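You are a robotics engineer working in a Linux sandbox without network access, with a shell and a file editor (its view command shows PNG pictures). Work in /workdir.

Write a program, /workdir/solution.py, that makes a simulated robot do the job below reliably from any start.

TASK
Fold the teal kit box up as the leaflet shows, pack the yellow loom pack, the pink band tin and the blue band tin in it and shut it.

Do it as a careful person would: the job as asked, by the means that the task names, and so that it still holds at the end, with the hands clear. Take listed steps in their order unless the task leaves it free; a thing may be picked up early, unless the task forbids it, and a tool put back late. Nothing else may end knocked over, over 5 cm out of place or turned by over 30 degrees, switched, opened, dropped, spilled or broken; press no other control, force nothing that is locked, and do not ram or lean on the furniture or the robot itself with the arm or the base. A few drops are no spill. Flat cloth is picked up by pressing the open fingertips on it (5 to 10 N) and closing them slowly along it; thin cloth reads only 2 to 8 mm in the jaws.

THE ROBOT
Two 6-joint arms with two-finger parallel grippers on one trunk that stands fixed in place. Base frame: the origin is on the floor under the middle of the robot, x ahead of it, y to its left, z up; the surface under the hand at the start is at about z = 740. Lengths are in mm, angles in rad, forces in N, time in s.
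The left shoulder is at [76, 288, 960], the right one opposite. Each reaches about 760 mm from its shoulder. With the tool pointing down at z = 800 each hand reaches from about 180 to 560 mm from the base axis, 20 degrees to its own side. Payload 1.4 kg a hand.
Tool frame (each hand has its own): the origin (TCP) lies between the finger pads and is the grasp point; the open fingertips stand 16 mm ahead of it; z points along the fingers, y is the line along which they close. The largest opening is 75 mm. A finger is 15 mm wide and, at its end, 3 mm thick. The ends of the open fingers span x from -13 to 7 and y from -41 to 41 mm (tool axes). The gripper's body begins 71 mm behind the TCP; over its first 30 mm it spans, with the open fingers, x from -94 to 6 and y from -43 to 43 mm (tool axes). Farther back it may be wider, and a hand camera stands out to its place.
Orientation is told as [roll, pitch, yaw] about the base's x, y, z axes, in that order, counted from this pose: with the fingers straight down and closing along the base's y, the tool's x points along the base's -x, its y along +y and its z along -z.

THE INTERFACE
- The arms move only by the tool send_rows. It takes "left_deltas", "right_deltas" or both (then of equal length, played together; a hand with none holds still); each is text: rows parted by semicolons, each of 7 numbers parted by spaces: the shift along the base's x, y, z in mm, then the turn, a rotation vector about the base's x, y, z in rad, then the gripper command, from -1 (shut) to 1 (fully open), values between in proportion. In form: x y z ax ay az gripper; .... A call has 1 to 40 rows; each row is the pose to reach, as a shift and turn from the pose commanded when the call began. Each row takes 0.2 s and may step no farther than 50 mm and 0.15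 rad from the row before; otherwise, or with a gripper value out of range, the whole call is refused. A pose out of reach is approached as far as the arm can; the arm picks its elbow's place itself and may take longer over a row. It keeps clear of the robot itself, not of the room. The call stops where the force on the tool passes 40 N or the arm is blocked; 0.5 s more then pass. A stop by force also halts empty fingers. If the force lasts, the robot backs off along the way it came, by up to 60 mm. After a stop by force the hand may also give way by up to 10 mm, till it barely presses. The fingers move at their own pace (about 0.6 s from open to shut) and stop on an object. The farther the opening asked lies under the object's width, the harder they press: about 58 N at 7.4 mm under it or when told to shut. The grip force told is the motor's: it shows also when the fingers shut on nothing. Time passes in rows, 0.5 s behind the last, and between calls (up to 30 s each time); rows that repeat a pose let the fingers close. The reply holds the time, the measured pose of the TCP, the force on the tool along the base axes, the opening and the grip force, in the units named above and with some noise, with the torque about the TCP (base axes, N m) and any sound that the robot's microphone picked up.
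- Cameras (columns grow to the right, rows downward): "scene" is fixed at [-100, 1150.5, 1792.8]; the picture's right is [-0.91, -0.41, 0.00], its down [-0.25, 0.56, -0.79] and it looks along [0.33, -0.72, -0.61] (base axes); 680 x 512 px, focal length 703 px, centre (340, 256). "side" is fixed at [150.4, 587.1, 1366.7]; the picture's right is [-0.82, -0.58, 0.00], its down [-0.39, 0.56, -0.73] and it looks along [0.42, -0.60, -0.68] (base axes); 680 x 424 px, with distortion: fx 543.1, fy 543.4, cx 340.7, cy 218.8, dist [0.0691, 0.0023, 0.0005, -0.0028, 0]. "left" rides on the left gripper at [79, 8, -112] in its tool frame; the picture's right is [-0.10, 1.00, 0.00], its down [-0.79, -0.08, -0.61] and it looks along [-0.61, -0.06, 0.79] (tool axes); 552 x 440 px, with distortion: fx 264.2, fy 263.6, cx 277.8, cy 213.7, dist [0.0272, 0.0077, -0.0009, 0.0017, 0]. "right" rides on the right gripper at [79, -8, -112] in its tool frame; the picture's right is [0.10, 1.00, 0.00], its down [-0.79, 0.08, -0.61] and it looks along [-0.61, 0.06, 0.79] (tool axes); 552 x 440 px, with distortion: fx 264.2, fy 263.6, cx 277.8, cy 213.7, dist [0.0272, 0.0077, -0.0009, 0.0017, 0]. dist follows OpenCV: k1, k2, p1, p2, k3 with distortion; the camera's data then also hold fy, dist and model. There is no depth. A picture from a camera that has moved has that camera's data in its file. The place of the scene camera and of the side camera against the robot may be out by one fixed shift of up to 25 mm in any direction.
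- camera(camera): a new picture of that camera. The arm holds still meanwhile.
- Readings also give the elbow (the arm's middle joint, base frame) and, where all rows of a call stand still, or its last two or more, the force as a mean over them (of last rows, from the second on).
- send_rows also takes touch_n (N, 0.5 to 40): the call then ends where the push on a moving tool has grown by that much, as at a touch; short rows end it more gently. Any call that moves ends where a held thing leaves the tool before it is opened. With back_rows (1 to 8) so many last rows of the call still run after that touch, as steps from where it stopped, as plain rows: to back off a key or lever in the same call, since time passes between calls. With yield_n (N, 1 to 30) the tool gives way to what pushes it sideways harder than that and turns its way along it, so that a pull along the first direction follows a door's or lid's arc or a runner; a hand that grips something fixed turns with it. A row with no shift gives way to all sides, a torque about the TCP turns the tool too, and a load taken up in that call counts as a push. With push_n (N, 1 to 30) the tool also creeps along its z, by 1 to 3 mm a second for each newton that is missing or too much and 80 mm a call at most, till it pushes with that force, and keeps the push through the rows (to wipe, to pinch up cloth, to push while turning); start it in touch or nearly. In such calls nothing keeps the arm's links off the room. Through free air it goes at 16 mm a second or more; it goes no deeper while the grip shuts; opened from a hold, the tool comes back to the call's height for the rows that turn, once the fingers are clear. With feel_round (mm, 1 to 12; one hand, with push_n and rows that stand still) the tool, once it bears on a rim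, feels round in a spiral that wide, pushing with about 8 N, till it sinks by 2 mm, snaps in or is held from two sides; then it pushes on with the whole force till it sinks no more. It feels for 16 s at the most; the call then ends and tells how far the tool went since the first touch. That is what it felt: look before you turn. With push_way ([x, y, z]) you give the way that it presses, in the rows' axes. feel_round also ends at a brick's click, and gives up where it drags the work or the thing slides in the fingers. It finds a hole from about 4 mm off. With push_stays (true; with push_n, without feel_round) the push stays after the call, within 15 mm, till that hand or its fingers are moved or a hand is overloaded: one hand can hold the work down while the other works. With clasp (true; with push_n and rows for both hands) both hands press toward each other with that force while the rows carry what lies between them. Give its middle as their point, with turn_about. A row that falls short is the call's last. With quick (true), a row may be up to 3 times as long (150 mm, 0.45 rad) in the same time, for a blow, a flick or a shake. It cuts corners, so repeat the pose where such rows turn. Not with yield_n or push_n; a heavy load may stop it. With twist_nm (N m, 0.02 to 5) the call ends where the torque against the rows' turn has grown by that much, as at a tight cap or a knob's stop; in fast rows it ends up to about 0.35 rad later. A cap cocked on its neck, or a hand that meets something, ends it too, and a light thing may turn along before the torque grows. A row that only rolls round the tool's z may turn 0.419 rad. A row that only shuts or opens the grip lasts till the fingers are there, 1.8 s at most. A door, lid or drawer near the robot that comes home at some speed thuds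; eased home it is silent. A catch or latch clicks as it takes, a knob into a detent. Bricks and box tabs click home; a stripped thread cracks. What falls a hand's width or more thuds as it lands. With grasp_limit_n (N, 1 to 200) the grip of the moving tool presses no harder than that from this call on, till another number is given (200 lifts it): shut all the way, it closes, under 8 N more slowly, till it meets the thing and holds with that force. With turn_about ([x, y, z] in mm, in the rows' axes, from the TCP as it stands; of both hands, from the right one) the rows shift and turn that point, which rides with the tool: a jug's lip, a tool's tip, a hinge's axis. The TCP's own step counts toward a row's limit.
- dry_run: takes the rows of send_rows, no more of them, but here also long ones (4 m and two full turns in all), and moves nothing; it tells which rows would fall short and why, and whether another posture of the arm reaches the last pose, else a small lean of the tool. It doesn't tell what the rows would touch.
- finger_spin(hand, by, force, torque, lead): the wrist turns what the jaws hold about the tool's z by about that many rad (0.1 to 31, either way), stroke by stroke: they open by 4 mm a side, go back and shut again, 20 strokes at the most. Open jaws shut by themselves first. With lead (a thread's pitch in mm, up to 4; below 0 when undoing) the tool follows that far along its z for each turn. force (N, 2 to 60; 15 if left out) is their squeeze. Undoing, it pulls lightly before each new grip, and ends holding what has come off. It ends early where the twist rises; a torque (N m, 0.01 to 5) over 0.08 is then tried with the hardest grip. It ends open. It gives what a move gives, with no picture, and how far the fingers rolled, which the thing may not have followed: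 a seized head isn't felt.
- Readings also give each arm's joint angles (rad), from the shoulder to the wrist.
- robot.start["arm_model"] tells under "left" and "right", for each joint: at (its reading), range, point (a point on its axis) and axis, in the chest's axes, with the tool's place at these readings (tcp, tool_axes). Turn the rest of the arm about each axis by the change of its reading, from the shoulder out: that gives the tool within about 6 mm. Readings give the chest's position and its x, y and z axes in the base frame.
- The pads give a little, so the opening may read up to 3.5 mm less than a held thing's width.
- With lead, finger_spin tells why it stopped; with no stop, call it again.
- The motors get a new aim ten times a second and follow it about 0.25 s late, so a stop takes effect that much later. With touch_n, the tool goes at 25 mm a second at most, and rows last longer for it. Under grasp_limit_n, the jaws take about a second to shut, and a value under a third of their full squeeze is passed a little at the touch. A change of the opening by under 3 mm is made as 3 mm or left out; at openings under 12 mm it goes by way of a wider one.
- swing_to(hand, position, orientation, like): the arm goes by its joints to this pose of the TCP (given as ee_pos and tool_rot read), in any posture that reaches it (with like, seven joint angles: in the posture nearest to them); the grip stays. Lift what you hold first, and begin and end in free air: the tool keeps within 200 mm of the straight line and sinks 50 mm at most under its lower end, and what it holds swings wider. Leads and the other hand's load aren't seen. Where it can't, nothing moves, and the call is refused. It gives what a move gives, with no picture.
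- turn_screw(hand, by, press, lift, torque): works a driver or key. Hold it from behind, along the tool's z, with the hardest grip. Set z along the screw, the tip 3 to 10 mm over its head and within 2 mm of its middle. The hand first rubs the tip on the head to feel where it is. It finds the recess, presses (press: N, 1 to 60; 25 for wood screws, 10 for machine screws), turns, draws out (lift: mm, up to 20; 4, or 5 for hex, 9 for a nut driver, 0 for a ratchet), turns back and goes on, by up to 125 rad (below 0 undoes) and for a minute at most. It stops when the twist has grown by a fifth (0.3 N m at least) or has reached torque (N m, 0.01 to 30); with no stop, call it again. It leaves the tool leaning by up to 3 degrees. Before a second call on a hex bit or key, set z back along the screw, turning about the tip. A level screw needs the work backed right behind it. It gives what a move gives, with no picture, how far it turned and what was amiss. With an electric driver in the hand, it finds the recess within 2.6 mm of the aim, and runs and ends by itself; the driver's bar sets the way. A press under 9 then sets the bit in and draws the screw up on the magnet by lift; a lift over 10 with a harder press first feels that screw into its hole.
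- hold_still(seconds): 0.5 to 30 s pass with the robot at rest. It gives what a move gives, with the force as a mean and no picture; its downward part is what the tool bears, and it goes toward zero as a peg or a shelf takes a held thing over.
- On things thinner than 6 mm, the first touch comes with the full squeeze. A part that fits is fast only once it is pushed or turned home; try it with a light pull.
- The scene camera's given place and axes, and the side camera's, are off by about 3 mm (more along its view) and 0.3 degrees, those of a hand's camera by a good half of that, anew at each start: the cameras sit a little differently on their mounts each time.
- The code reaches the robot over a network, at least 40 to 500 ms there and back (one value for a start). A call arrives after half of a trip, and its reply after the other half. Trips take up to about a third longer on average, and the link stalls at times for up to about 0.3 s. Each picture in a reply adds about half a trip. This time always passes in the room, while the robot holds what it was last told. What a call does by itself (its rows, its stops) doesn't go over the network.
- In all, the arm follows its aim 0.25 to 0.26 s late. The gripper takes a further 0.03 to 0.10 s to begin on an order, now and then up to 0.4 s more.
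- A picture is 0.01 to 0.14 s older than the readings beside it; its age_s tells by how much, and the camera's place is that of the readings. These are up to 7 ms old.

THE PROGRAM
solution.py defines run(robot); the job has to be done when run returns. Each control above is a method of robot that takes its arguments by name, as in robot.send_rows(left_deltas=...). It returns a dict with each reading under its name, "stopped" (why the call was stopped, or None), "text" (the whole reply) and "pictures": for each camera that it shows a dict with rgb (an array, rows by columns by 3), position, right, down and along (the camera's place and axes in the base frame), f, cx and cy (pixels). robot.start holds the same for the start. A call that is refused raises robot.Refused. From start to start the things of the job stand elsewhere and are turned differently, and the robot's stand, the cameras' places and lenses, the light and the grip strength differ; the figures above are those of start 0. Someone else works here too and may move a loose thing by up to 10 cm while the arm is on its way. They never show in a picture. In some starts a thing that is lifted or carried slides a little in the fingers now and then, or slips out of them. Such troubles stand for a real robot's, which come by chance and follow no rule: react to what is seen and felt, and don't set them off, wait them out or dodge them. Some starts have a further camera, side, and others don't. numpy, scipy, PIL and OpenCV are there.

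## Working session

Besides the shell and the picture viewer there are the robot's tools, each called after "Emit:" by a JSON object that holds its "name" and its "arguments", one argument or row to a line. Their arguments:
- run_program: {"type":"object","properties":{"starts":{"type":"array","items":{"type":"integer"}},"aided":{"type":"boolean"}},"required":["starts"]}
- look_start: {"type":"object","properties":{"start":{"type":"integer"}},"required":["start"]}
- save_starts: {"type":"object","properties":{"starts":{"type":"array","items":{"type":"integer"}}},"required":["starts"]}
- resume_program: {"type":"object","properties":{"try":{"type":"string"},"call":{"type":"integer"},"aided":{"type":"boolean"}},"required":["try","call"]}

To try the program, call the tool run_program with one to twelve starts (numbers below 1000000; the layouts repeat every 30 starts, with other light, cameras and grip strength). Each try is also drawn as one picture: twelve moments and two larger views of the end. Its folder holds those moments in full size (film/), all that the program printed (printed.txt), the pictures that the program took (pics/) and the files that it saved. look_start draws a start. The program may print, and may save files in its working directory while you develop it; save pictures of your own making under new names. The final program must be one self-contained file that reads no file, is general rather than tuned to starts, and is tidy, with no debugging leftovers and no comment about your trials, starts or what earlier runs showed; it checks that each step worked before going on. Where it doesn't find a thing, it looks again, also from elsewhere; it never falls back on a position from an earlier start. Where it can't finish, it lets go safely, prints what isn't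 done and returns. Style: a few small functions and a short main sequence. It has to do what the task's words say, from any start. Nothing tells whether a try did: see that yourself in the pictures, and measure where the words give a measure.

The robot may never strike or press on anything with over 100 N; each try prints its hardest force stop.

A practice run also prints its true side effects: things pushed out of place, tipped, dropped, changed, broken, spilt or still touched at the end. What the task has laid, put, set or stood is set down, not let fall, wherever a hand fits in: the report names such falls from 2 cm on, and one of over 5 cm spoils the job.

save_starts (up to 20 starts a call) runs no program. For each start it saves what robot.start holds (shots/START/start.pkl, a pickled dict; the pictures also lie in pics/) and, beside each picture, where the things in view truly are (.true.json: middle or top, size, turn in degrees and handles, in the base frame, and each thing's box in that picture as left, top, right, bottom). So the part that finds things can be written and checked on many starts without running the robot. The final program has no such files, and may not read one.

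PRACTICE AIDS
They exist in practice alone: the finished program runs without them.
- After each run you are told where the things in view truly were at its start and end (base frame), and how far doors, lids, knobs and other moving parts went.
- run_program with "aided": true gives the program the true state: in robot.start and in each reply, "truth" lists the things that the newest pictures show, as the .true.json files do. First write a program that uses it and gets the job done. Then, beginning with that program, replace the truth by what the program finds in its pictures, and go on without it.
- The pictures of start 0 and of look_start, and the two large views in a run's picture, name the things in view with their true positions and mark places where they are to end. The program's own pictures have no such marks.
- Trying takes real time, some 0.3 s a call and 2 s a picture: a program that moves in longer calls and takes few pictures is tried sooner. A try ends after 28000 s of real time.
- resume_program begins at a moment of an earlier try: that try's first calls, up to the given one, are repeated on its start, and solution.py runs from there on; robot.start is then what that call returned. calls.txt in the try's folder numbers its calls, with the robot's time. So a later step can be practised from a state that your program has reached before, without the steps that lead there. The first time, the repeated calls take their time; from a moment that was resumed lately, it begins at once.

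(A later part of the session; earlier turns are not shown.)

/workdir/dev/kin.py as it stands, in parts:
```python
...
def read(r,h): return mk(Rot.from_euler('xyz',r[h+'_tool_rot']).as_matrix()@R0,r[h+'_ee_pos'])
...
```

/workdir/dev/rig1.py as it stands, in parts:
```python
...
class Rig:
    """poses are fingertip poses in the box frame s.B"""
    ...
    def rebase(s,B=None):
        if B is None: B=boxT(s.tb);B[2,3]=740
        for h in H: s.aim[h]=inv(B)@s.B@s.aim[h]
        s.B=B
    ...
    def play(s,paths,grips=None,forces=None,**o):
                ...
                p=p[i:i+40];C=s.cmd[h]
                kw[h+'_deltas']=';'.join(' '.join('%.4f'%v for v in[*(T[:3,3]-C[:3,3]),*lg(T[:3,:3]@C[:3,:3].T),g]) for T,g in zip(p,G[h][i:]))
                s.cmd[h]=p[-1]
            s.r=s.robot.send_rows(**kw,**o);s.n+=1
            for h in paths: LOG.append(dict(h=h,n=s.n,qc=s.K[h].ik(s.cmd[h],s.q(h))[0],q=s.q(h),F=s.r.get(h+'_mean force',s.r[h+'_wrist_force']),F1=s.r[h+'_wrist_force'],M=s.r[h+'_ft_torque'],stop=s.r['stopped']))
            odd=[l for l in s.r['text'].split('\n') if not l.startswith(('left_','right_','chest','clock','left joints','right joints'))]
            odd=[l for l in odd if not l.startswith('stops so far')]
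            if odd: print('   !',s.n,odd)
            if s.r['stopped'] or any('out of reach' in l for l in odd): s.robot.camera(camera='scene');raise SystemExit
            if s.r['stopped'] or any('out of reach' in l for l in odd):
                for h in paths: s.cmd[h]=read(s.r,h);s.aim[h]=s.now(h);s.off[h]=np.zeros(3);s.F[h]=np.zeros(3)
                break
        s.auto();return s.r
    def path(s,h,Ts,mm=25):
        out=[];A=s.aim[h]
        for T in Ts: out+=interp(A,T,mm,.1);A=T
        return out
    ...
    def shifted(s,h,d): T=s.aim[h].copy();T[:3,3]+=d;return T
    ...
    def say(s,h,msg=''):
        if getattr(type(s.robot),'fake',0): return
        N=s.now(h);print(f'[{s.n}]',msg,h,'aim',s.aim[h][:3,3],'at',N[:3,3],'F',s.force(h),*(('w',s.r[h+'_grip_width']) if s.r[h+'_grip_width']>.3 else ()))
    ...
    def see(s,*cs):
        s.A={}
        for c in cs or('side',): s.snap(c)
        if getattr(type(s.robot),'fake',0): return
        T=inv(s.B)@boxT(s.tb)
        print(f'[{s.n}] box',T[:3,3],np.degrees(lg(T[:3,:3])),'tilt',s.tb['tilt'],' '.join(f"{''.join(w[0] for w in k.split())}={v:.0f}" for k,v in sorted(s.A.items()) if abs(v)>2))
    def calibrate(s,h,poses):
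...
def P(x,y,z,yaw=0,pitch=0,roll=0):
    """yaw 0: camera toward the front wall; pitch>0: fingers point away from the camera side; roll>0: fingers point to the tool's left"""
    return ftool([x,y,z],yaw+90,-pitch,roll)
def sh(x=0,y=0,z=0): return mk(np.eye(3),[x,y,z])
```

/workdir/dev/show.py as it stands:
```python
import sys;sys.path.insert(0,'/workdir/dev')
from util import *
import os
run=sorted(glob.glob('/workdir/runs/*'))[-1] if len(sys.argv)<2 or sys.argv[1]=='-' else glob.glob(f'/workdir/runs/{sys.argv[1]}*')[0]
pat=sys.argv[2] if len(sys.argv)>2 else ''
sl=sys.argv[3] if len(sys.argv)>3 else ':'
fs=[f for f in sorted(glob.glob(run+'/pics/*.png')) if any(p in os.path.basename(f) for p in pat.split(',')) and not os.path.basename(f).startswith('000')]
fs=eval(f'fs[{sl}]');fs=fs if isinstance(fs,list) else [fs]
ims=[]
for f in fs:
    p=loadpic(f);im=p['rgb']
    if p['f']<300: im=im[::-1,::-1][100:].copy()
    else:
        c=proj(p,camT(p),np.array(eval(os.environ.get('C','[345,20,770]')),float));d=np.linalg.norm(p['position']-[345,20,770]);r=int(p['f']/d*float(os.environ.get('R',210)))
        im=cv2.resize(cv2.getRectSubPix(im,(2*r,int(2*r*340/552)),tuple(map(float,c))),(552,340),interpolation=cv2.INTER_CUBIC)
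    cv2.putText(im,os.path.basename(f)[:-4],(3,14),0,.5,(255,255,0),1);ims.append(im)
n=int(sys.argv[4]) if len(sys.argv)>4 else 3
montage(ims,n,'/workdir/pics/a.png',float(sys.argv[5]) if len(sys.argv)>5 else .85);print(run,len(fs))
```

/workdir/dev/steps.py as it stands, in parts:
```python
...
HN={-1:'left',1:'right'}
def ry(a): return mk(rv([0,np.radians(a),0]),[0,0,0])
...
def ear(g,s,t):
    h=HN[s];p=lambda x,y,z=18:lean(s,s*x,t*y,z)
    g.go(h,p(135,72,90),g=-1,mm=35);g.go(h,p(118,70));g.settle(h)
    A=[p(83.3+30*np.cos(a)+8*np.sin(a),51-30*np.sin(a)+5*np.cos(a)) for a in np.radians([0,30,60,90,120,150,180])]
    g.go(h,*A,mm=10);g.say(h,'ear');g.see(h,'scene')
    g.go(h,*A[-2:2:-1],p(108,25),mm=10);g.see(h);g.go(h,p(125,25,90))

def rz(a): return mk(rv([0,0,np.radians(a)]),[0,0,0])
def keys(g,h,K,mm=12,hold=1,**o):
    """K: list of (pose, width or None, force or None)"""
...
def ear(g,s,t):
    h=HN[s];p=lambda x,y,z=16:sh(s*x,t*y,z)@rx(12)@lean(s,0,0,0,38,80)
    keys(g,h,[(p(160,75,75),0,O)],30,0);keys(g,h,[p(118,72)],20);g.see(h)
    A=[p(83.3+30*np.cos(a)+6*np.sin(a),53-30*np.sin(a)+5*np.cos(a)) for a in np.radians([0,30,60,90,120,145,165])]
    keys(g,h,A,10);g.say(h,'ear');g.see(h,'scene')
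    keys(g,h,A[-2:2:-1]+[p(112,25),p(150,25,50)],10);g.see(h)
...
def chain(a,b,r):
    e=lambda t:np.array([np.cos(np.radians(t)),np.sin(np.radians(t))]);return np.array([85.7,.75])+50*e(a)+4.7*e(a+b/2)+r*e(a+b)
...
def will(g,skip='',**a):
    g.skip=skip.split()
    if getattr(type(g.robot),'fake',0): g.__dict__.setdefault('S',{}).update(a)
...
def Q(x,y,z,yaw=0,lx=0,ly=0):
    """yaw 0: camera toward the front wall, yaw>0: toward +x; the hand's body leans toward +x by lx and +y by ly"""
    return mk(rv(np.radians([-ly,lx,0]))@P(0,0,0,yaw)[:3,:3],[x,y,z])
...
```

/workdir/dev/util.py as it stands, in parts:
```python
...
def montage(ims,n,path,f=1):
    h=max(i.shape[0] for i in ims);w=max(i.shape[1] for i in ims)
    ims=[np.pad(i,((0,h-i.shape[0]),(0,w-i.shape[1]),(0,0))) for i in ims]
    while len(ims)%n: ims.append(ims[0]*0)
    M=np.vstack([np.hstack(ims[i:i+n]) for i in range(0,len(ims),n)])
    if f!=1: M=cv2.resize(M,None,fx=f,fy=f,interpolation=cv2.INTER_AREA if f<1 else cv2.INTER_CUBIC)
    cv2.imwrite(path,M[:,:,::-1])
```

Emit:
{"name": "resume_program", "arguments": {
  "try": "046_start19",
  "call": 212,
  "aided": true
}}

```text
start 19: the program ran to its end; ended at 382 s after 40 calls; force stops 0; side effects: kit box front is still touched; picture: runs/049_start19/film.png
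truly, at the start (base frame, mm): teal kit box middle [334.0, 22.0, 741.0], turned -115.0 degrees; yellow loom pack middle [396.0, -427.0, 758.0], turned 152.0 degrees; teal kit box inside top [338.0, 20.0, 742.0], turned -115.0 degrees; pink band tin middle [467.0, -295.0, 757.0], turned 152.0 degrees; blue band tin middle [431.0, -361.0, 757.0], turned 152.0 degrees; teal kit box front wall middle [266.0, 53.0, 741.0], turned to 0.0 degrees (shut 90.0, open 0.0); teal kit box right front ear middle [223.0, -43.0, 741.0], turned to -0.0 degrees (shut 90.0, open 0.0); teal kit box right outer wall middle [288.0, -79.0, 741.0], turned to -0.0 degrees (shut 90.0, open 0.0); teal kit box right wall top middle [277.0, -104.0, 741.0], turned to -0.0 degrees (shut 90.0, open 0.0); teal kit box right inner wall middle [265.0, -128.0, 741.0], turned to -0.0 degrees (shut 90.0, open 0.0); teal kit box right back ear middle [358.0, -105.0, 741.0], turned to 0.0 degrees (shut 90.0, open 0.0); teal kit box back wall middle [403.0, -10.0, 741.0], turned to -0.0 degrees (shut 90.0, open 0.0); teal kit box left front ear middle [311.0, 149.0, 741.0], turned to -0.0 degrees (shut 90.0, open 0.0); teal kit box left outer wall middle [381.0, 123.0, 741.0], turned to -0.0 degrees (shut 90.0, open 0.0); party goods board middle [431.0, -361.0, 744.0], turned 152.0 degrees; teal kit box left wall top middle [392.0, 148.0, 741.0], turned to -0.0 degrees (shut 90.0, open 0.0)
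truly, at the end (base frame, mm): teal kit box middle [380.0, 75.0, 741.0], turned -94.0 degrees; yellow loom pack middle [396.0, -427.0, 758.0], turned 152.0 degrees; teal kit box inside top [384.0, 75.0, 742.0], turned -94.0 degrees; pink band tin middle [467.0, -295.0, 757.0], turned 152.0 degrees; blue band tin middle [431.0, -361.0, 757.0], turned 152.0 degrees; teal kit box right front ear middle [321.0, -27.0, 764.0], turned to -3.3 degrees (shut 90.0, open 0.0); teal kit box left inner wall middle [386.0, 172.0, 799.0], turned to 36.7 degrees (shut 90.0, open 0.0); teal kit box front wall middle [329.0, 78.0, 766.0], turned to 91.0 degrees (shut 90.0, open 0.0); teal kit box left lid wing middle [436.0, 167.0, 843.0], turned to 0.3 degrees (shut 90.0, open 0.0); teal kit box right outer wall middle [372.0, -36.0, 741.0], turned to 1.0 degrees (shut 90.0, open 0.0); teal kit box left wall top middle [387.0, 192.0, 782.0], turned to 55.1 degrees (shut 90.0, open 0.0); teal kit box left front ear middle [357.0, 160.0, 764.0], turned to 89.4 degrees (shut 90.0, open 0.0); teal kit box right wall top middle [370.0, -63.0, 742.0], turned to 0.3 degrees (shut 90.0, open 0.0); teal kit box left outer wall middle [386.0, 177.0, 760.0], turned to 50.5 degrees (shut 90.0, open 0.0); teal kit box left back ear middle [414.0, 157.0, 764.0], turned to 89.3 degrees (shut 90.0, open 0.0); teal kit box lid middle [430.0, 72.0, 841.0], turned to -2.4 degrees (shut 90.0, open 0.0)
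truly, parts that move: teal kit box front wall turns from 90 (shut) to 0 (open) degrees: 0 at the start, 0 to 91.4 on the way, 91 at the end; teal kit box right front ear turns from 90 (shut) to 0 (open) degrees: -0 at the start, -3.3 to -0 on the way, -3.3 at the end; teal kit box right outer wall turns from 90 (shut) to 0 (open) degrees: -0 at the start, -0 to 3.9 on the way, 1 at the end; teal kit box right wall top turns from 90 (shut) to 0 (open) degrees: -0 at the start, -0.4 to 0.3 on the way, 0.3 at the end; teal kit box right inner wall turns from 90 (shut) to 0 (open) degrees: -0 at the start, -0 to 0.4 on the way, 0.4 at the end; teal kit box right back ear turns from 90 (shut) to 0 (open) degrees: 0 at the start, -35.7 to 0 on the way, -35.7 at the end; teal kit box back wall turns from 90 (shut) to 0 (open) degrees: -0 at the start, -0 to 96 on the way, 91.4 at the end; teal kit box left front ear turns from 90 (shut) to 0 (open) degrees: -0 at the start, -0 to 169.5 on the way, 89.4 at the end
[215] box [0. 0. 1.] [0. 0. 0.] tilt 0 bw=87 fw=91 lbe=123 lfe=77 rfe=-3
[216] ear left aim [-61.   48.5  22. ] at [-63.4  51.9  22.8] F [ 0.8 -0.7  0.2] w 6.3
[217] box [0. 0. 1.] [0. 0. 0.] tilt 0 bw=96 fw=91 lbe=170 lfe=77 rfe=-3
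[219] box [0. 0. 1.] [0. 0. 0.] tilt 0 fw=91 lbe=107 lfe=77 rfe=-3
[222] box [0. 0. 1.] [0. 0. 0.] tilt 0 bw=92 fw=91 lbe=107 lfe=136 rfe=-3
[223] ear left aim [-61.  -48.5  22. ] at [-60.4 -45.8  23.7] F [-0.8 -1.   0.3] w 6.6
[224] box [0. 0. 1.] [0. 0. 0.] tilt 0 bw=92 fw=91 lbe=103 lfe=170 rfe=-3
[226] box [-0.1  1.   1. ] [0. 0. 0.] tilt 0 bw=92 fw=91 lfe=90 rbe=-36 rfe=-3
[230] box [0.9 1.1 9. ] [0. 0. 0.] tilt 5 bw=92 fw=90 rbe=-36 rfe=-3 row=4
[232] box [0.9 1.1 9. ] [0. 0. 0.] tilt 5 bw=92 fw=90 lfe=90 rbe=-36 rfe=-3 row=4
[234] box [3.8 3.2 1. ] [ 0.  0. -1.] tilt 0 bw=92 fw=91 lfe=90 low=4 rbe=-36 rfe=-3
[235]  left aim [-95.2   0.   81.4] at [-92.   -2.5  81. ] F [ 0.2 -0.   0.6]
[236] box [3.8 4.2 1. ] [ 0.  0. -1.] tilt 0 fw=91 lbe=100 lfe=90 liw=6 low=76 lwt=12 rfe=-3
[237]  left aim [-71.9   0.   53.8] at [-68.   -0.6  55.8] F [ 0.  -0.3 -1.3] w 42.3
[238] box [3.8 4.2 1. ] [ 0.  0. -1.] tilt 0 fw=91 lbe=100 lfe=90 liw=14 low=90 lwt=55 l=-2 rfe=-3
[239]  left aim [-71.2   0.   39.5] at [-69.2  -3.1  38.6] F [-0.3 -0.3 -1.2] w 42.3
[240] box [3.8 4.2 1. ] [ 0.  0. -1.] tilt 0 bw=92 fw=91 lbe=100 lfe=90 liw=11 low=86 lwt=92 rfe=-3
[241]  left aim [-71.9   0.   28.8] at [-71.5  -2.4  27.8] F [ 0.1  0.4 -2.5] w 35.7
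[242] box [3.8 4.2 1. ] [ 0.  0. -1.] tilt 0 bw=92 fw=91 lbe=97 lfe=90 liw=37 low=88 lwt=94 rfe=-3
[243]  left aim [-76.8   0.   22.1] at [-74.3  -0.6  22.9] F [-0.3  0.6 -2.8] w 21.9
[244] box [3.8 4.2 1. ] [ 0.  0. -1.] tilt 0 bw=92 fw=91 lbe=91 lfe=90 liw=52 low=89 lwt=100 rfe=-3
[245]  left aim [-82.5   0.   18. ] at [-76.1  -0.1  21.9] F [-1.   2.1 -5.3] w 15.0
[246] box [3.8 4.2 1. ] [ 0.  0. -1.] tilt 0 bw=91 fw=91 lbe=90 lfe=90 liw=64 low=90 lwt=99 rfe=-3
[247]  left aim [-83.5   0.   18. ] at [-77.1   0.1  21.6] F [-1.   2.1 -4.9] w 13.8
[249] box [3.8 4.2 1. ] [ 0.  0. -1.] tilt 0 bw=91 fw=91 lbe=90 lfe=90 liw=72 low=90 lwt=92 rfe=-3
[252] box [3.8 4.2 1. ] [ 0.  0. -1.] tilt 0 fw=91 lbe=89 lfe=89 liw=37 low=50 lwt=55 l=-2 rfe=-3
```

```bash
cd /workdir; C=[378,150,790] R=120 python3 dev/show.py - scene,left -9: 3 .75
```

```text
/workdir/runs/049_start19 9
```

View /workdir/pics/a.png

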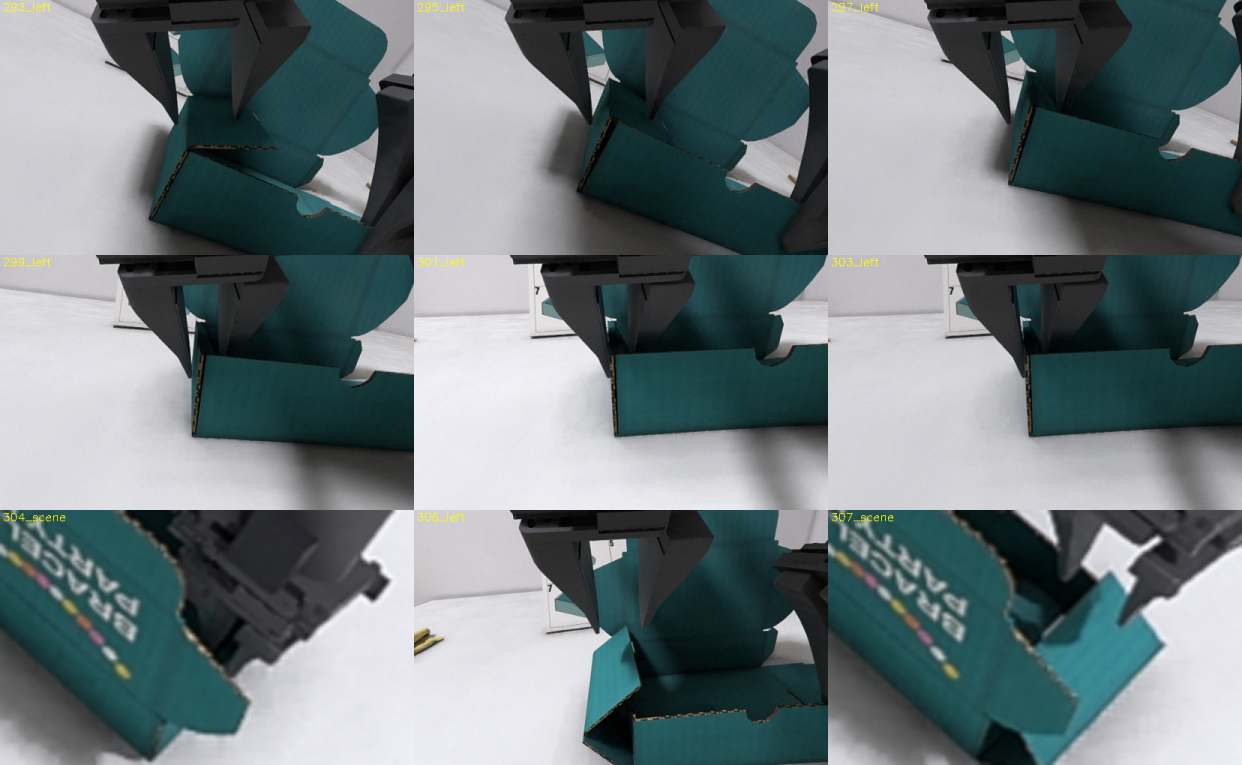

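```bash
cd /workdir; cat > solution.py <<'E'
import sys;sys.path.insert(0,'/workdir/dev')
from steps import *
def run(robot):
    g=Rig(robot,(49,246));h='left';r='right';s=-1
    J=lambda x,z,r,w=0,f=0,fz=0,y=0:(sh(s*x,y,z)@ry(s*r)@P(0,0,0,0,35,0)@sh(0,s*w/2),w,[-s*f,0,fz])
    for k in [J(84,22,0,13,0,1),J(84,22,8,13,0,1),J(84,22,8,8,0,1),J(84,22,16,8,0,1),J(84,22,16,0,0,1),J(84,22,0,0,0,-2)]:
        keys(g,h,[k],6,3);g.say(h,g.r[h+'_finger_force']);g.see(h)
    keys(g,h,[(g.aim[h],g.r[h+'_grip_width']+18,O),g.aim[h],g.shifted(h,[0,0,80])],15);g.see(h,'scene')
E
python3 dev/fake.py 19 49 246 | tail -1
```

```text
ok 261 calls 13 s
```

Emit:
{"name": "resume_program", "arguments": {
  "try": "049_start19",
  "call": 246,
  "aided": true
}}

```text
start 19: the program ran to its end; ended at 380 s after 4 calls; force stops 0; side effects: kit box front is still touched; kit box left side is still touched; kit box left inner is still touched; picture: runs/050_start19/film.png
truly, at the start (base frame, mm): teal kit box middle [334.0, 22.0, 741.0], turned -115.0 degrees; yellow loom pack middle [396.0, -427.0, 758.0], turned 152.0 degrees; teal kit box inside top [338.0, 20.0, 742.0], turned -115.0 degrees; pink band tin middle [467.0, -295.0, 757.0], turned 152.0 degrees; blue band tin middle [431.0, -361.0, 757.0], turned 152.0 degrees; teal kit box front wall middle [266.0, 53.0, 741.0], turned to 0.0 degrees (shut 90.0, open 0.0); teal kit box right front ear middle [223.0, -43.0, 741.0], turned to -0.0 degrees (shut 90.0, open 0.0); teal kit box right outer wall middle [288.0, -79.0, 741.0], turned to -0.0 degrees (shut 90.0, open 0.0); teal kit box right wall top middle [277.0, -104.0, 741.0], turned to -0.0 degrees (shut 90.0, open 0.0); teal kit box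 right inner wall middle [265.0, -128.0, 741.0], turned to -0.0 degrees (shut 90.0, open 0.0); teal kit box right back ear middle [358.0, -105.0, 741.0], turned to 0.0 degrees (shut 90.0, open 0.0); teal kit box back wall middle [403.0, -10.0, 741.0], turned to -0.0 degrees (shut 90.0, open 0.0); teal kit box left front ear middle [311.0, 149.0, 741.0], turned to -0.0 degrees (shut 90.0, open 0.0); teal kit box left outer wall middle [381.0, 123.0, 741.0], turned to -0.0 degrees (shut 90.0, open 0.0); party goods board middle [431.0, -361.0, 744.0], turned 152.0 degrees; teal kit box left wall top middle [392.0, 148.0, 741.0], turned to -0.0 degrees (shut 90.0, open 0.0)
truly, at the end (base frame, mm): teal kit box middle [380.0, 75.0, 741.0], turned -94.0 degrees; yellow loom pack middle [396.0, -427.0, 758.0], turned 152.0 degrees; teal kit box inside top [384.0, 75.0, 742.0], turned -94.0 degrees; pink band tin middle [467.0, -295.0, 757.0], turned 152.0 degrees; blue band tin middle [431.0, -361.0, 757.0], turned 152.0 degrees; teal kit box left front ear middle [357.0, 160.0, 764.0], turned to 89.4 degrees (shut 90.0, open 0.0); teal kit box left inner wall middle [385.0, 152.0, 768.0], turned to 83.6 degrees (shut 90.0, open 0.0); teal kit box left outer wall middle [385.0, 161.0, 766.0], turned to 89.1 degrees (shut 90.0, open 0.0); teal kit box left wall top middle [385.0, 159.0, 791.0], turned to 85.3 degrees (shut 90.0, open 0.0); teal kit box right front ear middle [321.0, -27.0, 764.0], turned to -3.3 degrees (shut 90.0, open 0.0); teal kit box front wall middle [329.0, 78.0, 766.0], turned to 91.1 degrees (shut 90.0, open 0.0); teal kit box right outer wall middle [372.0, -36.0, 741.0], turned to 1.0 degrees (shut 90.0, open 0.0); teal kit box left lid wing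 middle [436.0, 167.0, 843.0], turned to 0.3 degrees (shut 90.0, open 0.0); teal kit box right wall top middle [370.0, -63.0, 742.0], turned to 0.3 degrees (shut 90.0, open 0.0); teal kit box back wall middle [430.0, 72.0, 766.0], turned to 91.4 degrees (shut 90.0, open 0.0); teal kit box right inner wall middle [369.0, -90.0, 743.0], turned to 0.4 degrees (shut 90.0, open 0.0)
truly, parts that move: teal kit box front wall turns from 90 (shut) to 0 (open) degrees: 0 at the start, 0 to 91.4 on the way, 91.1 at the end; teal kit box right front ear turns from 90 (shut) to 0 (open) degrees: -0 at the start, -3.3 to -0 on the way, -3.3 at the end; teal kit box right outer wall turns from 90 (shut) to 0 (open) degrees: -0 at the start, -0 to 3.9 on the way, 1 at the end; teal kit box right wall top turns from 90 (shut) to 0 (open) degrees: -0 at the start, -0.4 to 0.3 on the way, 0.3 at the end; teal kit box right inner wall turns from 90 (shut) to 0 (open) degrees: -0 at the start, -0 to 0.4 on the way, 0.4 at the end; teal kit box right back ear turns from 90 (shut) to 0 (open) degrees: 0 at the start, -35.7 to 0 on the way, -35.7 at the end; teal kit box back wall turns from 90 (shut) to 0 (open) degrees: -0 at the start, -0 to 96 on the way, 91.4 at the end; teal kit box left front ear turns from 90 (shut) to 0 (open) degrees: -0 at the start, -0 to 169.5 on the way, 89.4 at the end
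[247] 12.6 left aim [-77.5  -0.   22. ] at [-75.4  -0.7  22.5] F [-0.8  0.6  0.3] w 14.1
[248] box [3.8 3.2 1. ] [ 0.  0. -1.] tilt 0 bw=91 fw=91 lbe=90 lfe=90 liw=76 low=90 lwt=89 rfe=-3
   ! 249 ['stopped in row 3 (left hand): the held thing left the tool; the commanded pose is now the measured one']
```

```bash
cd /workdir; python3 - <<'E'
s=open('dev/rig1.py').read()
s=s.replace("""            if s.r['stopped'] or any('out of reach' in l for l in odd): s.robot.camera""","""            if s.r['stopped'] and 'left the tool' in s.r['stopped']:
                for h in paths: s.cmd[h]=read(s.r,h)
                break
            if s.r['stopped'] or any('out of reach' in l for l in odd): s.robot.camera""")
open('dev/rig1.py','w').write(s)
E
grep -n "249" runs/050_start19/calls.txt | cut -c1-300
```

```text
173:173 249.9 s send_rows
249:249 380.3 s send_rows
```

Emit:
{"name": "resume_program", "arguments": {
  "try": "049_start19",
  "call": 246,
  "aided": true
}}

```text
start 19: the program ran to its end; ended at 390 s after 15 calls; force stops 0; side effects: kit box front is still touched; picture: runs/051_start19/film.png
truly, at the start (base frame, mm): teal kit box middle [334.0, 22.0, 741.0], turned -115.0 degrees; yellow loom pack middle [396.0, -427.0, 758.0], turned 152.0 degrees; teal kit box inside top [338.0, 20.0, 742.0], turned -115.0 degrees; pink band tin middle [467.0, -295.0, 757.0], turned 152.0 degrees; blue band tin middle [431.0, -361.0, 757.0], turned 152.0 degrees; teal kit box front wall middle [266.0, 53.0, 741.0], turned to 0.0 degrees (shut 90.0, open 0.0); teal kit box right front ear middle [223.0, -43.0, 741.0], turned to -0.0 degrees (shut 90.0, open 0.0); teal kit box right outer wall middle [288.0, -79.0, 741.0], turned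 to -0.0 degrees (shut 90.0, open 0.0); teal kit box right wall top middle [277.0, -104.0, 741.0], turned to -0.0 degrees (shut 90.0, open 0.0); teal kit box right inner wall middle [265.0, -128.0, 741.0], turned to -0.0 degrees (shut 90.0, open 0.0); teal kit box right back ear middle [358.0, -105.0, 741.0], turned to 0.0 degrees (shut 90.0, open 0.0); teal kit box back wall middle [403.0, -10.0, 741.0], turned to -0.0 degrees (shut 90.0, open 0.0); teal kit box left front ear middle [311.0, 149.0, 741.0], turned to -0.0 degrees (shut 90.0, open 0.0); teal kit box left outer wall middle [381.0, 123.0, 741.0], turned to -0.0 degrees (shut 90.0, open 0.0); party goods board middle [431.0, -361.0, 744.0], turned 152.0 degrees; teal kit box left wall top middle [392.0, 148.0, 741.0], turned to -0.0 degrees (shut 90.0, open 0.0)
truly, at the end (base frame, mm): teal kit box middle [380.0, 76.0, 741.0], turned -94.0 degrees; yellow loom pack middle [396.0, -427.0, 758.0], turned 152.0 degrees; teal kit box inside top [384.0, 76.0, 742.0], turned -94.0 degrees; pink band tin middle [467.0, -295.0, 757.0], turned 152.0 degrees; blue band tin middle [431.0, -361.0, 757.0], turned 152.0 degrees; teal kit box right front ear middle [321.0, -25.0, 765.0], turned to -3.3 degrees (shut 90.0, open 0.0); teal kit box front wall middle [329.0, 80.0, 766.0], turned to 90.7 degrees (shut 90.0, open 0.0); teal kit box left inner wall middle [386.0, 169.0, 791.0], turned to 59.5 degrees (shut 90.0, open 0.0); teal kit box left lid wing middle [436.0, 169.0, 843.0], turned to 0.3 degrees (shut 90.0, open 0.0); teal kit box right outer wall middle [373.0, -34.0, 742.0], turned to 0.9 degrees (shut 90.0, open 0.0); teal kit box left wall top middle [387.0, 193.0, 782.0], turned to 55.2 degrees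 (shut 90.0, open 0.0); teal kit box left front ear middle [356.0, 162.0, 764.0], turned to 89.4 degrees (shut 90.0, open 0.0); teal kit box right wall top middle [371.0, -62.0, 742.0], turned to 0.3 degrees (shut 90.0, open 0.0); teal kit box left outer wall middle [386.0, 178.0, 761.0], turned to 51.1 degrees (shut 90.0, open 0.0); teal kit box left back ear middle [413.0, 158.0, 764.0], turned to 89.3 degrees (shut 90.0, open 0.0); teal kit box lid middle [431.0, 73.0, 841.0], turned to -2.3 degrees (shut 90.0, open 0.0)
truly, parts that move: teal kit box front wall turns from 90 (shut) to 0 (open) degrees: 0 at the start, 0 to 91.6 on the way, 90.7 at the end; teal kit box right front ear turns from 90 (shut) to 0 (open) degrees: -0 at the start, -3.3 to -0 on the way, -3.3 at the end; teal kit box right outer wall turns from 90 (shut) to 0 (open) degrees: -0 at the start, -0 to 1 on the way, 0.9 at the end; teal kit box right wall top turns from 90 (shut) to 0 (open) degrees: -0 at the start, -0 to 0.3 on the way, 0.3 at the end; teal kit box right inner wall turns from 90 (shut) to 0 (open) degrees: -0 at the start, -0 to 0.4 on the way, 0.4 at the end; teal kit box right back ear turns from 90 (shut) to 0 (open) degrees: 0 at the start, 0 to 0 on the way, 0 at the end; teal kit box back wall turns from 90 (shut) to 0 (open) degrees: -0 at the start, -0 to 91.5 on the way, 91.5 at the end; teal kit box left front ear turns from 90 (shut) to 0 (open) degrees: -0 at the start, -0 to 90 on the way, 89.4 at the end
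[247] 12.4 left aim [-77.5  -0.   22. ] at [-75.2  -0.7  22.5] F [-0.8  0.6  0.3] w 14.1
[248] box [3.8 3.2 1. ] [ 0.  0. -1.] tilt 0 bw=91 fw=91 lfe=90 liw=76 low=90 lwt=89 rfe=-3
   ! 249 ['stopped in row 3 (left hand): the held thing left the tool; the commanded pose is now the measured one']
[249] 1.8 left aim [-77.6  -0.   22.9] at [-77.9  -0.6  22.7] F [-0.2  0.2 -1. ] w 12.3
[250] box [3.8 4.2 1. ] [ 0.  0. -1.] tilt 0 bw=91 fw=91 lfe=89 liw=84 low=89 lwt=85 rfe=-3
[251] 22.6 left aim [-80.   -0.   22.6] at [-78.4  -0.3  22.9] F [-0.5  0.1  0.8] w 10.2
[252] box [3.8 4.2 1. ] [ 0.  0. -1.] tilt 0 bw=91 fw=91 lfe=89 liw=90 low=89 lwt=81 rfe=-3
[253] 34.0 left aim [-80.2  -0.   23.1] at [-77.1  -1.   23.9] F [0.6 0.6 1.2] w 12.3
[254] box [3.8 4.2 1. ] [0. 0. 0.] tilt 1 bw=92 fw=91 lfe=89 liw=103 low=89 lwt=68 rfe=-3
[255] 57.8 left aim [-84.   0.  22.] at [-77.9  -0.9  24.1] F [0.4 0.3 1.9] w 11.7
[256] box [2.8 4.2 2. ] [0. 0. 0.] tilt 1 bw=92 fw=92 lfe=89 liw=103 low=89 lwt=69 rfe=-3
[257] 36.2 left aim [-84.   0.  22.] at [-81.7  -0.   23.5] F [-0.6  0.8 -3.9] w 5.7
[258] box [2.8 4.2 1. ] [ 0.  0. -1.] tilt 0 bw=92 fw=91 lfe=90 liw=107 low=90 lwt=73 rfe=-3
[261] box [2.8 4.2 1. ] [ 0.  0. -1.] tilt 0 fw=91 lbe=89 lfe=89 liw=60 low=51 lwt=55 l=-2 rfe=-3
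```

```bash
cd /workdir; ls runs/047_start19/pics | head -12 | tr '\n' ' '; python3 - <<'E'
import cv2,numpy as np,sys
sys.path.insert(0,'dev')
from util import *
def L(f): return cv2.imread(f)[::-1,::-1,::-1]
a=L('runs/047_start19/pics/291_left.png');b=L('runs/048_start19/pics/277_left.png');c=L('runs/049_start19/pics/306_left.png');d=L('runs/047_start19/pics/305_left.png')
cr=lambda im,x,y:cv2.resize(im[y-40:y+40,x-50:x+50],None,fx=5,fy=5,interpolation=cv2.INTER_CUBIC)
g=lambda im:(255*(im/255.)**.6).astype('uint8')
montage([g(cr(a,478,343)),g(cr(a,222,355)),g(cr(b,100,205)),g(cr(d,135,185))],2,'pics/a.png')
E
```

```text
264_left.json 264_left.png 271_left.json 271_left.png 276_left.json 276_left.png 282_left.json 282_left.png 287_left.json 287_left.png 289_left.json 289_left.png 
```

View /workdir/pics/a.png

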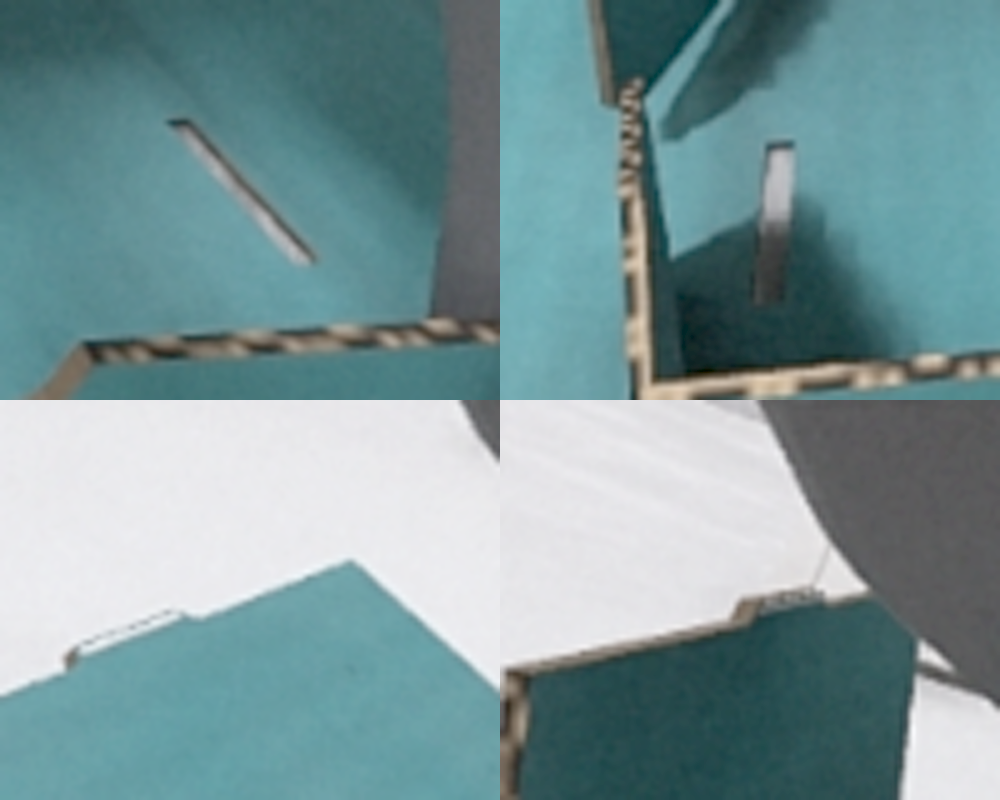

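```bash
cd /workdir; sed -i 's/{v:.0f}" for k,v in sorted/{v:.1f}" for k,v in sorted/' dev/rig1.py; cat > solution.py <<'E'
import sys;sys.path.insert(0,'/workdir/dev')
from steps import *
def run(robot):
    g=Rig(robot,(51,258));h='left';r='right';s=-1
    J=lambda x,z,r,w=0,f=0,fz=0,y=0:(sh(s*x,y,z)@ry(s*r)@P(0,0,0,0,35,0)@sh(0,s*w/2),w,[-s*f,0,fz])
    for k in [J(84,22,0,0,0,-8),J(84,22,-8,0,0,-4),J(84,22,-15,0,0,-4),J(84,22,-3,0,0,-4),J(86.5,22,0,9,0,-1),J(87,22,0,13,0,-1),J(89,22,0,18,0,-1)]:
        keys(g,h,[k],6,3);g.say(h,g.r[h+'_finger_force']);g.see(h)
E
python3 dev/fake.py 19 51 258 | tail -1
```

```text
ok 272 calls 12 s
```

Emit:
{"name": "resume_program", "arguments": {
  "try": "051_start19",
  "call": 258,
  "aided": true
}}

```text
start 19: the program ran to its end; ended at 399 s after 14 calls; force stops 0; side effects: kit box front is still touched; picture: runs/052_start19/film.png
truly, at the start (base frame, mm): teal kit box middle [334.0, 22.0, 741.0], turned -115.0 degrees; yellow loom pack middle [396.0, -427.0, 758.0], turned 152.0 degrees; teal kit box inside top [338.0, 20.0, 742.0], turned -115.0 degrees; pink band tin middle [467.0, -295.0, 757.0], turned 152.0 degrees; blue band tin middle [431.0, -361.0, 757.0], turned 152.0 degrees; teal kit box front wall middle [266.0, 53.0, 741.0], turned to 0.0 degrees (shut 90.0, open 0.0); teal kit box right front ear middle [223.0, -43.0, 741.0], turned to -0.0 degrees (shut 90.0, open 0.0); teal kit box right outer wall middle [288.0, -79.0, 741.0], turned to -0.0 degrees (shut 90.0, open 0.0); teal kit box right wall top middle [277.0, -104.0, 741.0], turned to -0.0 degrees (shut 90.0, open 0.0); teal kit box right inner wall middle [265.0, -128.0, 741.0], turned to -0.0 degrees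 (shut 90.0, open 0.0); teal kit box right back ear middle [358.0, -105.0, 741.0], turned to 0.0 degrees (shut 90.0, open 0.0); teal kit box back wall middle [403.0, -10.0, 741.0], turned to -0.0 degrees (shut 90.0, open 0.0); teal kit box left front ear middle [311.0, 149.0, 741.0], turned to -0.0 degrees (shut 90.0, open 0.0); teal kit box left outer wall middle [381.0, 123.0, 741.0], turned to -0.0 degrees (shut 90.0, open 0.0); party goods board middle [431.0, -361.0, 744.0], turned 152.0 degrees; teal kit box left wall top middle [392.0, 148.0, 741.0], turned to -0.0 degrees (shut 90.0, open 0.0)
truly, at the end (base frame, mm): teal kit box middle [381.0, 74.0, 741.0], turned -94.0 degrees; yellow loom pack middle [396.0, -427.0, 758.0], turned 152.0 degrees; teal kit box inside top [385.0, 74.0, 742.0], turned -94.0 degrees; pink band tin middle [467.0, -295.0, 757.0], turned 152.0 degrees; blue band tin middle [431.0, -361.0, 757.0], turned 152.0 degrees; teal kit box left front ear middle [357.0, 159.0, 764.0], turned to 89.5 degrees (shut 90.0, open 0.0); teal kit box left inner wall middle [386.0, 155.0, 768.0], turned to 104.8 degrees (shut 90.0, open 0.0); teal kit box left outer wall middle [386.0, 160.0, 766.0], turned to 89.6 degrees (shut 90.0, open 0.0); teal kit box left wall top middle [386.0, 158.0, 792.0], turned to 73.6 degrees (shut 90.0, open 0.0); teal kit box right front ear middle [322.0, -28.0, 764.0], turned to -3.3 degrees (shut 90.0, open 0.0); teal kit box left back ear middle [414.0, 156.0, 764.0], turned to 89.8 degrees (shut 90.0, open 0.0); teal kit box front wall middle [330.0, 77.0, 766.0], turned to 91.0 degrees (shut 90.0, open 0.0); teal kit box right outer wall middle [373.0, -37.0, 741.0], turned to 0.9 degrees (shut 90.0, open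 0.0); teal kit box right wall top middle [371.0, -64.0, 742.0], turned to 0.3 degrees (shut 90.0, open 0.0); teal kit box left lid wing middle [437.0, 166.0, 843.0], turned to 0.3 degrees (shut 90.0, open 0.0); teal kit box back wall middle [431.0, 71.0, 766.0], turned to 91.4 degrees (shut 90.0, open 0.0)
truly, parts that move: teal kit box front wall turns from 90 (shut) to 0 (open) degrees: 0 at the start, 0 to 91.6 on the way, 91 at the end; teal kit box right front ear turns from 90 (shut) to 0 (open) degrees: -0 at the start, -3.3 to -0 on the way, -3.3 at the end; teal kit box right outer wall turns from 90 (shut) to 0 (open) degrees: -0 at the start, -0 to 1 on the way, 0.9 at the end; teal kit box right wall top turns from 90 (shut) to 0 (open) degrees: -0 at the start, -0 to 0.3 on the way, 0.3 at the end; teal kit box right inner wall turns from 90 (shut) to 0 (open) degrees: -0 at the start, -0 to 0.4 on the way, 0.4 at the end; teal kit box right back ear turns from 90 (shut) to 0 (open) degrees: 0 at the start, 0 to 0 on the way, 0 at the end; teal kit box back wall turns from 90 (shut) to 0 (open) degrees: -0 at the start, -0 to 91.5 on the way, 91.4 at the end; teal kit box left front ear turns from 90 (shut) to 0 (open) degrees: -0 at the start, -0 to 90 on the way, 89.5 at the end
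[259] 35.9 left aim [-84.   0.  22.] at [-82.9  -0.9  22.8] F [ 0.1  0.3 -9.8] w 5.7
[260] box [2.8 4.2 1. ] [ 0.  0. -1.] tilt 0 bw=91.5 fw=90.8 lfe=89.5 liw=106.9 low=90.0 lwt=73.4 rfe=-3.3
[261] 44.1 left aim [-84.   0.  22.] at [-81.4   0.1  23.6] F [-1.7 -0.1 -3.6] w 7.2
[262] box [3.8 4.2 1. ] [ 0.  0. -1.] tilt 0 bw=91.5 fw=90.9 lfe=89.9 liw=100.6 low=90.5 lwt=79.8 rfe=-3.3
   ! 263 ['heard: click']
[263] 58.4 left aim [-84.   0.  22.] at [-82.3  -0.1  23.8] F [-1.8 -0.2 -2.4] w 10.5
[264] box [4.8 4.3 1. ] [0. 0. 0.] tilt 0 bw=91.5 fw=91.0 lfe=89.9 liw=88.0 low=90.5 lwt=92.6 rfe=-3.3
[265] 37.0 left aim [-84.   0.  22.] at [-80.5   0.1  23.4] F [-0.8  0.4 -5. ] w 6.0
[266] box [4.8 4.3 1. ] [ 0.  0. -1.] tilt 0 bw=91.5 fw=91.1 lfe=89.9 liw=105.1 low=90.5 lwt=75.3 rfe=-3.3
[267] 0.8 left aim [-82.  -0.  22.] at [-80.6  -3.7  20. ] F [-0.5  0.2 -0.5] w 8.4
[268] box [4.7 5.3 1. ] [ 0.  0. -1.] tilt 0 bw=91.4 fw=91.1 lfe=89.5 liw=104.3 low=89.6 lwt=74.3 rfe=-3.3
[269] 0.2 left aim [-80.5  -0.   22. ] at [-80.1  -5.4  19.6] F [-0.5  0.6 -1.2] w 13.5
[270] box [4.7 5.3 1. ] [ 0.  0. -1.] tilt 0 bw=91.4 fw=91.0 lfe=89.5 liw=104.9 low=89.6 lwt=73.6 rfe=-3.3
[271] 0.1 left aim [-80.  -0.  22.] at [-79.7  -5.4  20.2] F [-0.1  1.  -2.2] w 18.3
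[272] box [4.7 5.3 1. ] [ 0.  0. -1.] tilt 0 bw=91.4 fw=91.0 lfe=89.5 liw=104.8 low=89.6 lwt=73.6 rfe=-3.3
```

```bash
cd /workdir; cat >> dev/steps.py <<'E'
def roll(g,s,o,pitch=35):
    h=HN[s];A=g.aim[o];I=lambda x,z,r,w=0,f=0,fz=0,y=0:(sh(s*x,y,z)@ry(s*r)@P(0,0,0,0,pitch,0)@sh(0,-s*w/2),w,[-s*f,0,fz])
    J=lambda x,z,r,w=0,f=0,fz=0,y=0:(sh(s*x,y,z)@ry(s*r)@P(0,0,0,0,pitch,0)@sh(0,s*w/2),w,[-s*f,0,fz])
    will(g,'low lwt liw row rwt riw fw lfe rfe')
    keys(g,h,[I(215,60,35),I(205,8,45)],25,0)
    keys(g,o,[(A,None,O),sh(-s*85,0,6)@ry(-s*5)@sh(s*85)@A],8);g.see(h)
    keys(g,h,[I(178,7,45)],10,0)
    keys(g,o,[A,(A,None,[0,0,-15])],8);g.see(h)
    c=lambda a,b,r=30:chain(a,b,r)
    keys(g,h,[I(165,25,45),I(*c(30,18),45,0,.5,.5),I(*c(50,28),42,0,1),I(*c(70,35),35,0,1.3)],12);g.say(h);g.see(h)
    keys(g,h,[I(*c(88,45),30,20,1.5,-.5),I(*c(91,70),30,42,1,-1.5),I(53,50,30,42,.5,-2),I(55,35,20,36,0,-2),I(64,24,8,24,0,-1.5)],10);g.say(h);g.see(h)
    keys(g,h,[J(87,22,-3,17,0,0),J(87,22,4,12,0,.5),J(86.5,22,12,0,0,.5)],6,2);g.say(h);g.see(h)
    keys(g,h,[J(84,22,0,0,0,-2)],6,2);g.say(h);g.see(h)
    keys(g,h,[J(84,22,-15,0,0,-4)],6,2);g.say(h);g.see(h)
    keys(g,h,[J(92,22,-15,24,0,0),J(94,22,0,24)],6,2);g.say(h);g.see(h)
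def slide(g,s,D):
    h=HN[s];keys(g,h,[(g.aim[h],None,O),sh(0,0,3)@g.aim[h],sh(0,0,3)@D@g.aim[h],D@g.aim[h],(D@g.aim[h],None,[0,0,-15])],10,2);g.say(h,'slide');g.see(h);g.rebase(g.B@D if getattr(type(g.robot),'fake',0) else None)
E
cat > solution.py <<'E'
import sys;sys.path.insert(0,'/workdir/dev')
from steps import *
def run(robot):
    g=Rig(robot,(52,264));h='left';r='right';s=-1
    will(g,'low lwt liw fw',fw=91,bw=91,lbe=90,rbe=-36,lfe=90,rfe=-3,low=90,lwt=90,liw=90)
    J=lambda x,z,r,w=0,f=0,fz=0,y=0:(sh(s*x,y,z)@ry(s*r)@P(0,0,0,0,35,0)@sh(0,s*w/2),w,[-s*f,0,fz])
    keys(g,h,[J(92,22,-15,24,0,0),J(94,22,0,24)],6,2);g.say(h);g.see(h);g.rebase()
    keys(g,r,[(g.aim[r],None,O),(g.aim[r],20),g.aim[r]@sh(0,0,-70),Q(220,-40,110,0,20,-10)],20)
    keys(g,h,[J(83.4,22,0,0),J(83.4,22,0,0),J(83.4,22,0,0)],6,2);g.see(h)
    slide(g,-1,rz(24))
    keys(g,r,[Q(220,60,90,-60,35,0)],25,0)
    ear(g,1,1);ear(g,1,-1)
    keys(g,r,[Q(190,15,90,-40,15,-5)],25,0)
    roll(g,1,h)
E
python3 dev/fake.py 19 52 264
```

```text
   @265 l/lfe/f1:-2 l/lbe/f1:1
   @268 l/lfe/f-1:-1 l/lbe/f-1:-1 l/lfe/f1:-1 l/lbe/f1:-1
   @270 l/lfe/f1:-5 l/lfe/f-1:-1 l/lbe/f1:-1 l/lbe/f-1:-1Traceback (most recent call last):
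  File "/workdir/dev/fake.py", line 41, in <module>
    runpy.run_path('/workdir/solution.py')['run'](r);print('ok',r.n,'calls',round(r.t),'s')
    ~~~~~~~~~~~~~~~~~~~~~~~~~~~~~~~~~~~~~~~~~~~~~^^^
  File "/workdir/solution.py", line 11, in run
    keys(g,r,[Q(220,60,90,-60,35,0)],25,0)
    ~~~~^^^^^^^^^^^^^^^^^^^^^^^^^^^^^^^^^^
  File "/workdir/dev/steps.py", line 87, in keys
    return g.play({h:Ts+[Ts[-1]]*hold},grips={h:W},forces={h:F},**o)
           ~~~~~~^^^^^^^^^^^^^^^^^^^^^^^^^^^^^^^^^^^^^^^^^^^^^^^^^^^
  File "/workdir/dev/rig1.py", line 53, in play
    if e>1 or m.min()<.01: raise RuntimeError(f'{h} unreachable {T[:3,3]} {np.degrees(q)} {e}')
                           ^^^^^^^^^^^^^^^^^^^^^^^^^^^^^^^^^^^^^^^^^^^^^^^^^^^^^^^^^^^^^^^^^^^^
RuntimeError: right unreachable [220.  60.  90.] [ 7.7 77.5 23.8 87.6 56.  44.1] 10.930545234230001
```

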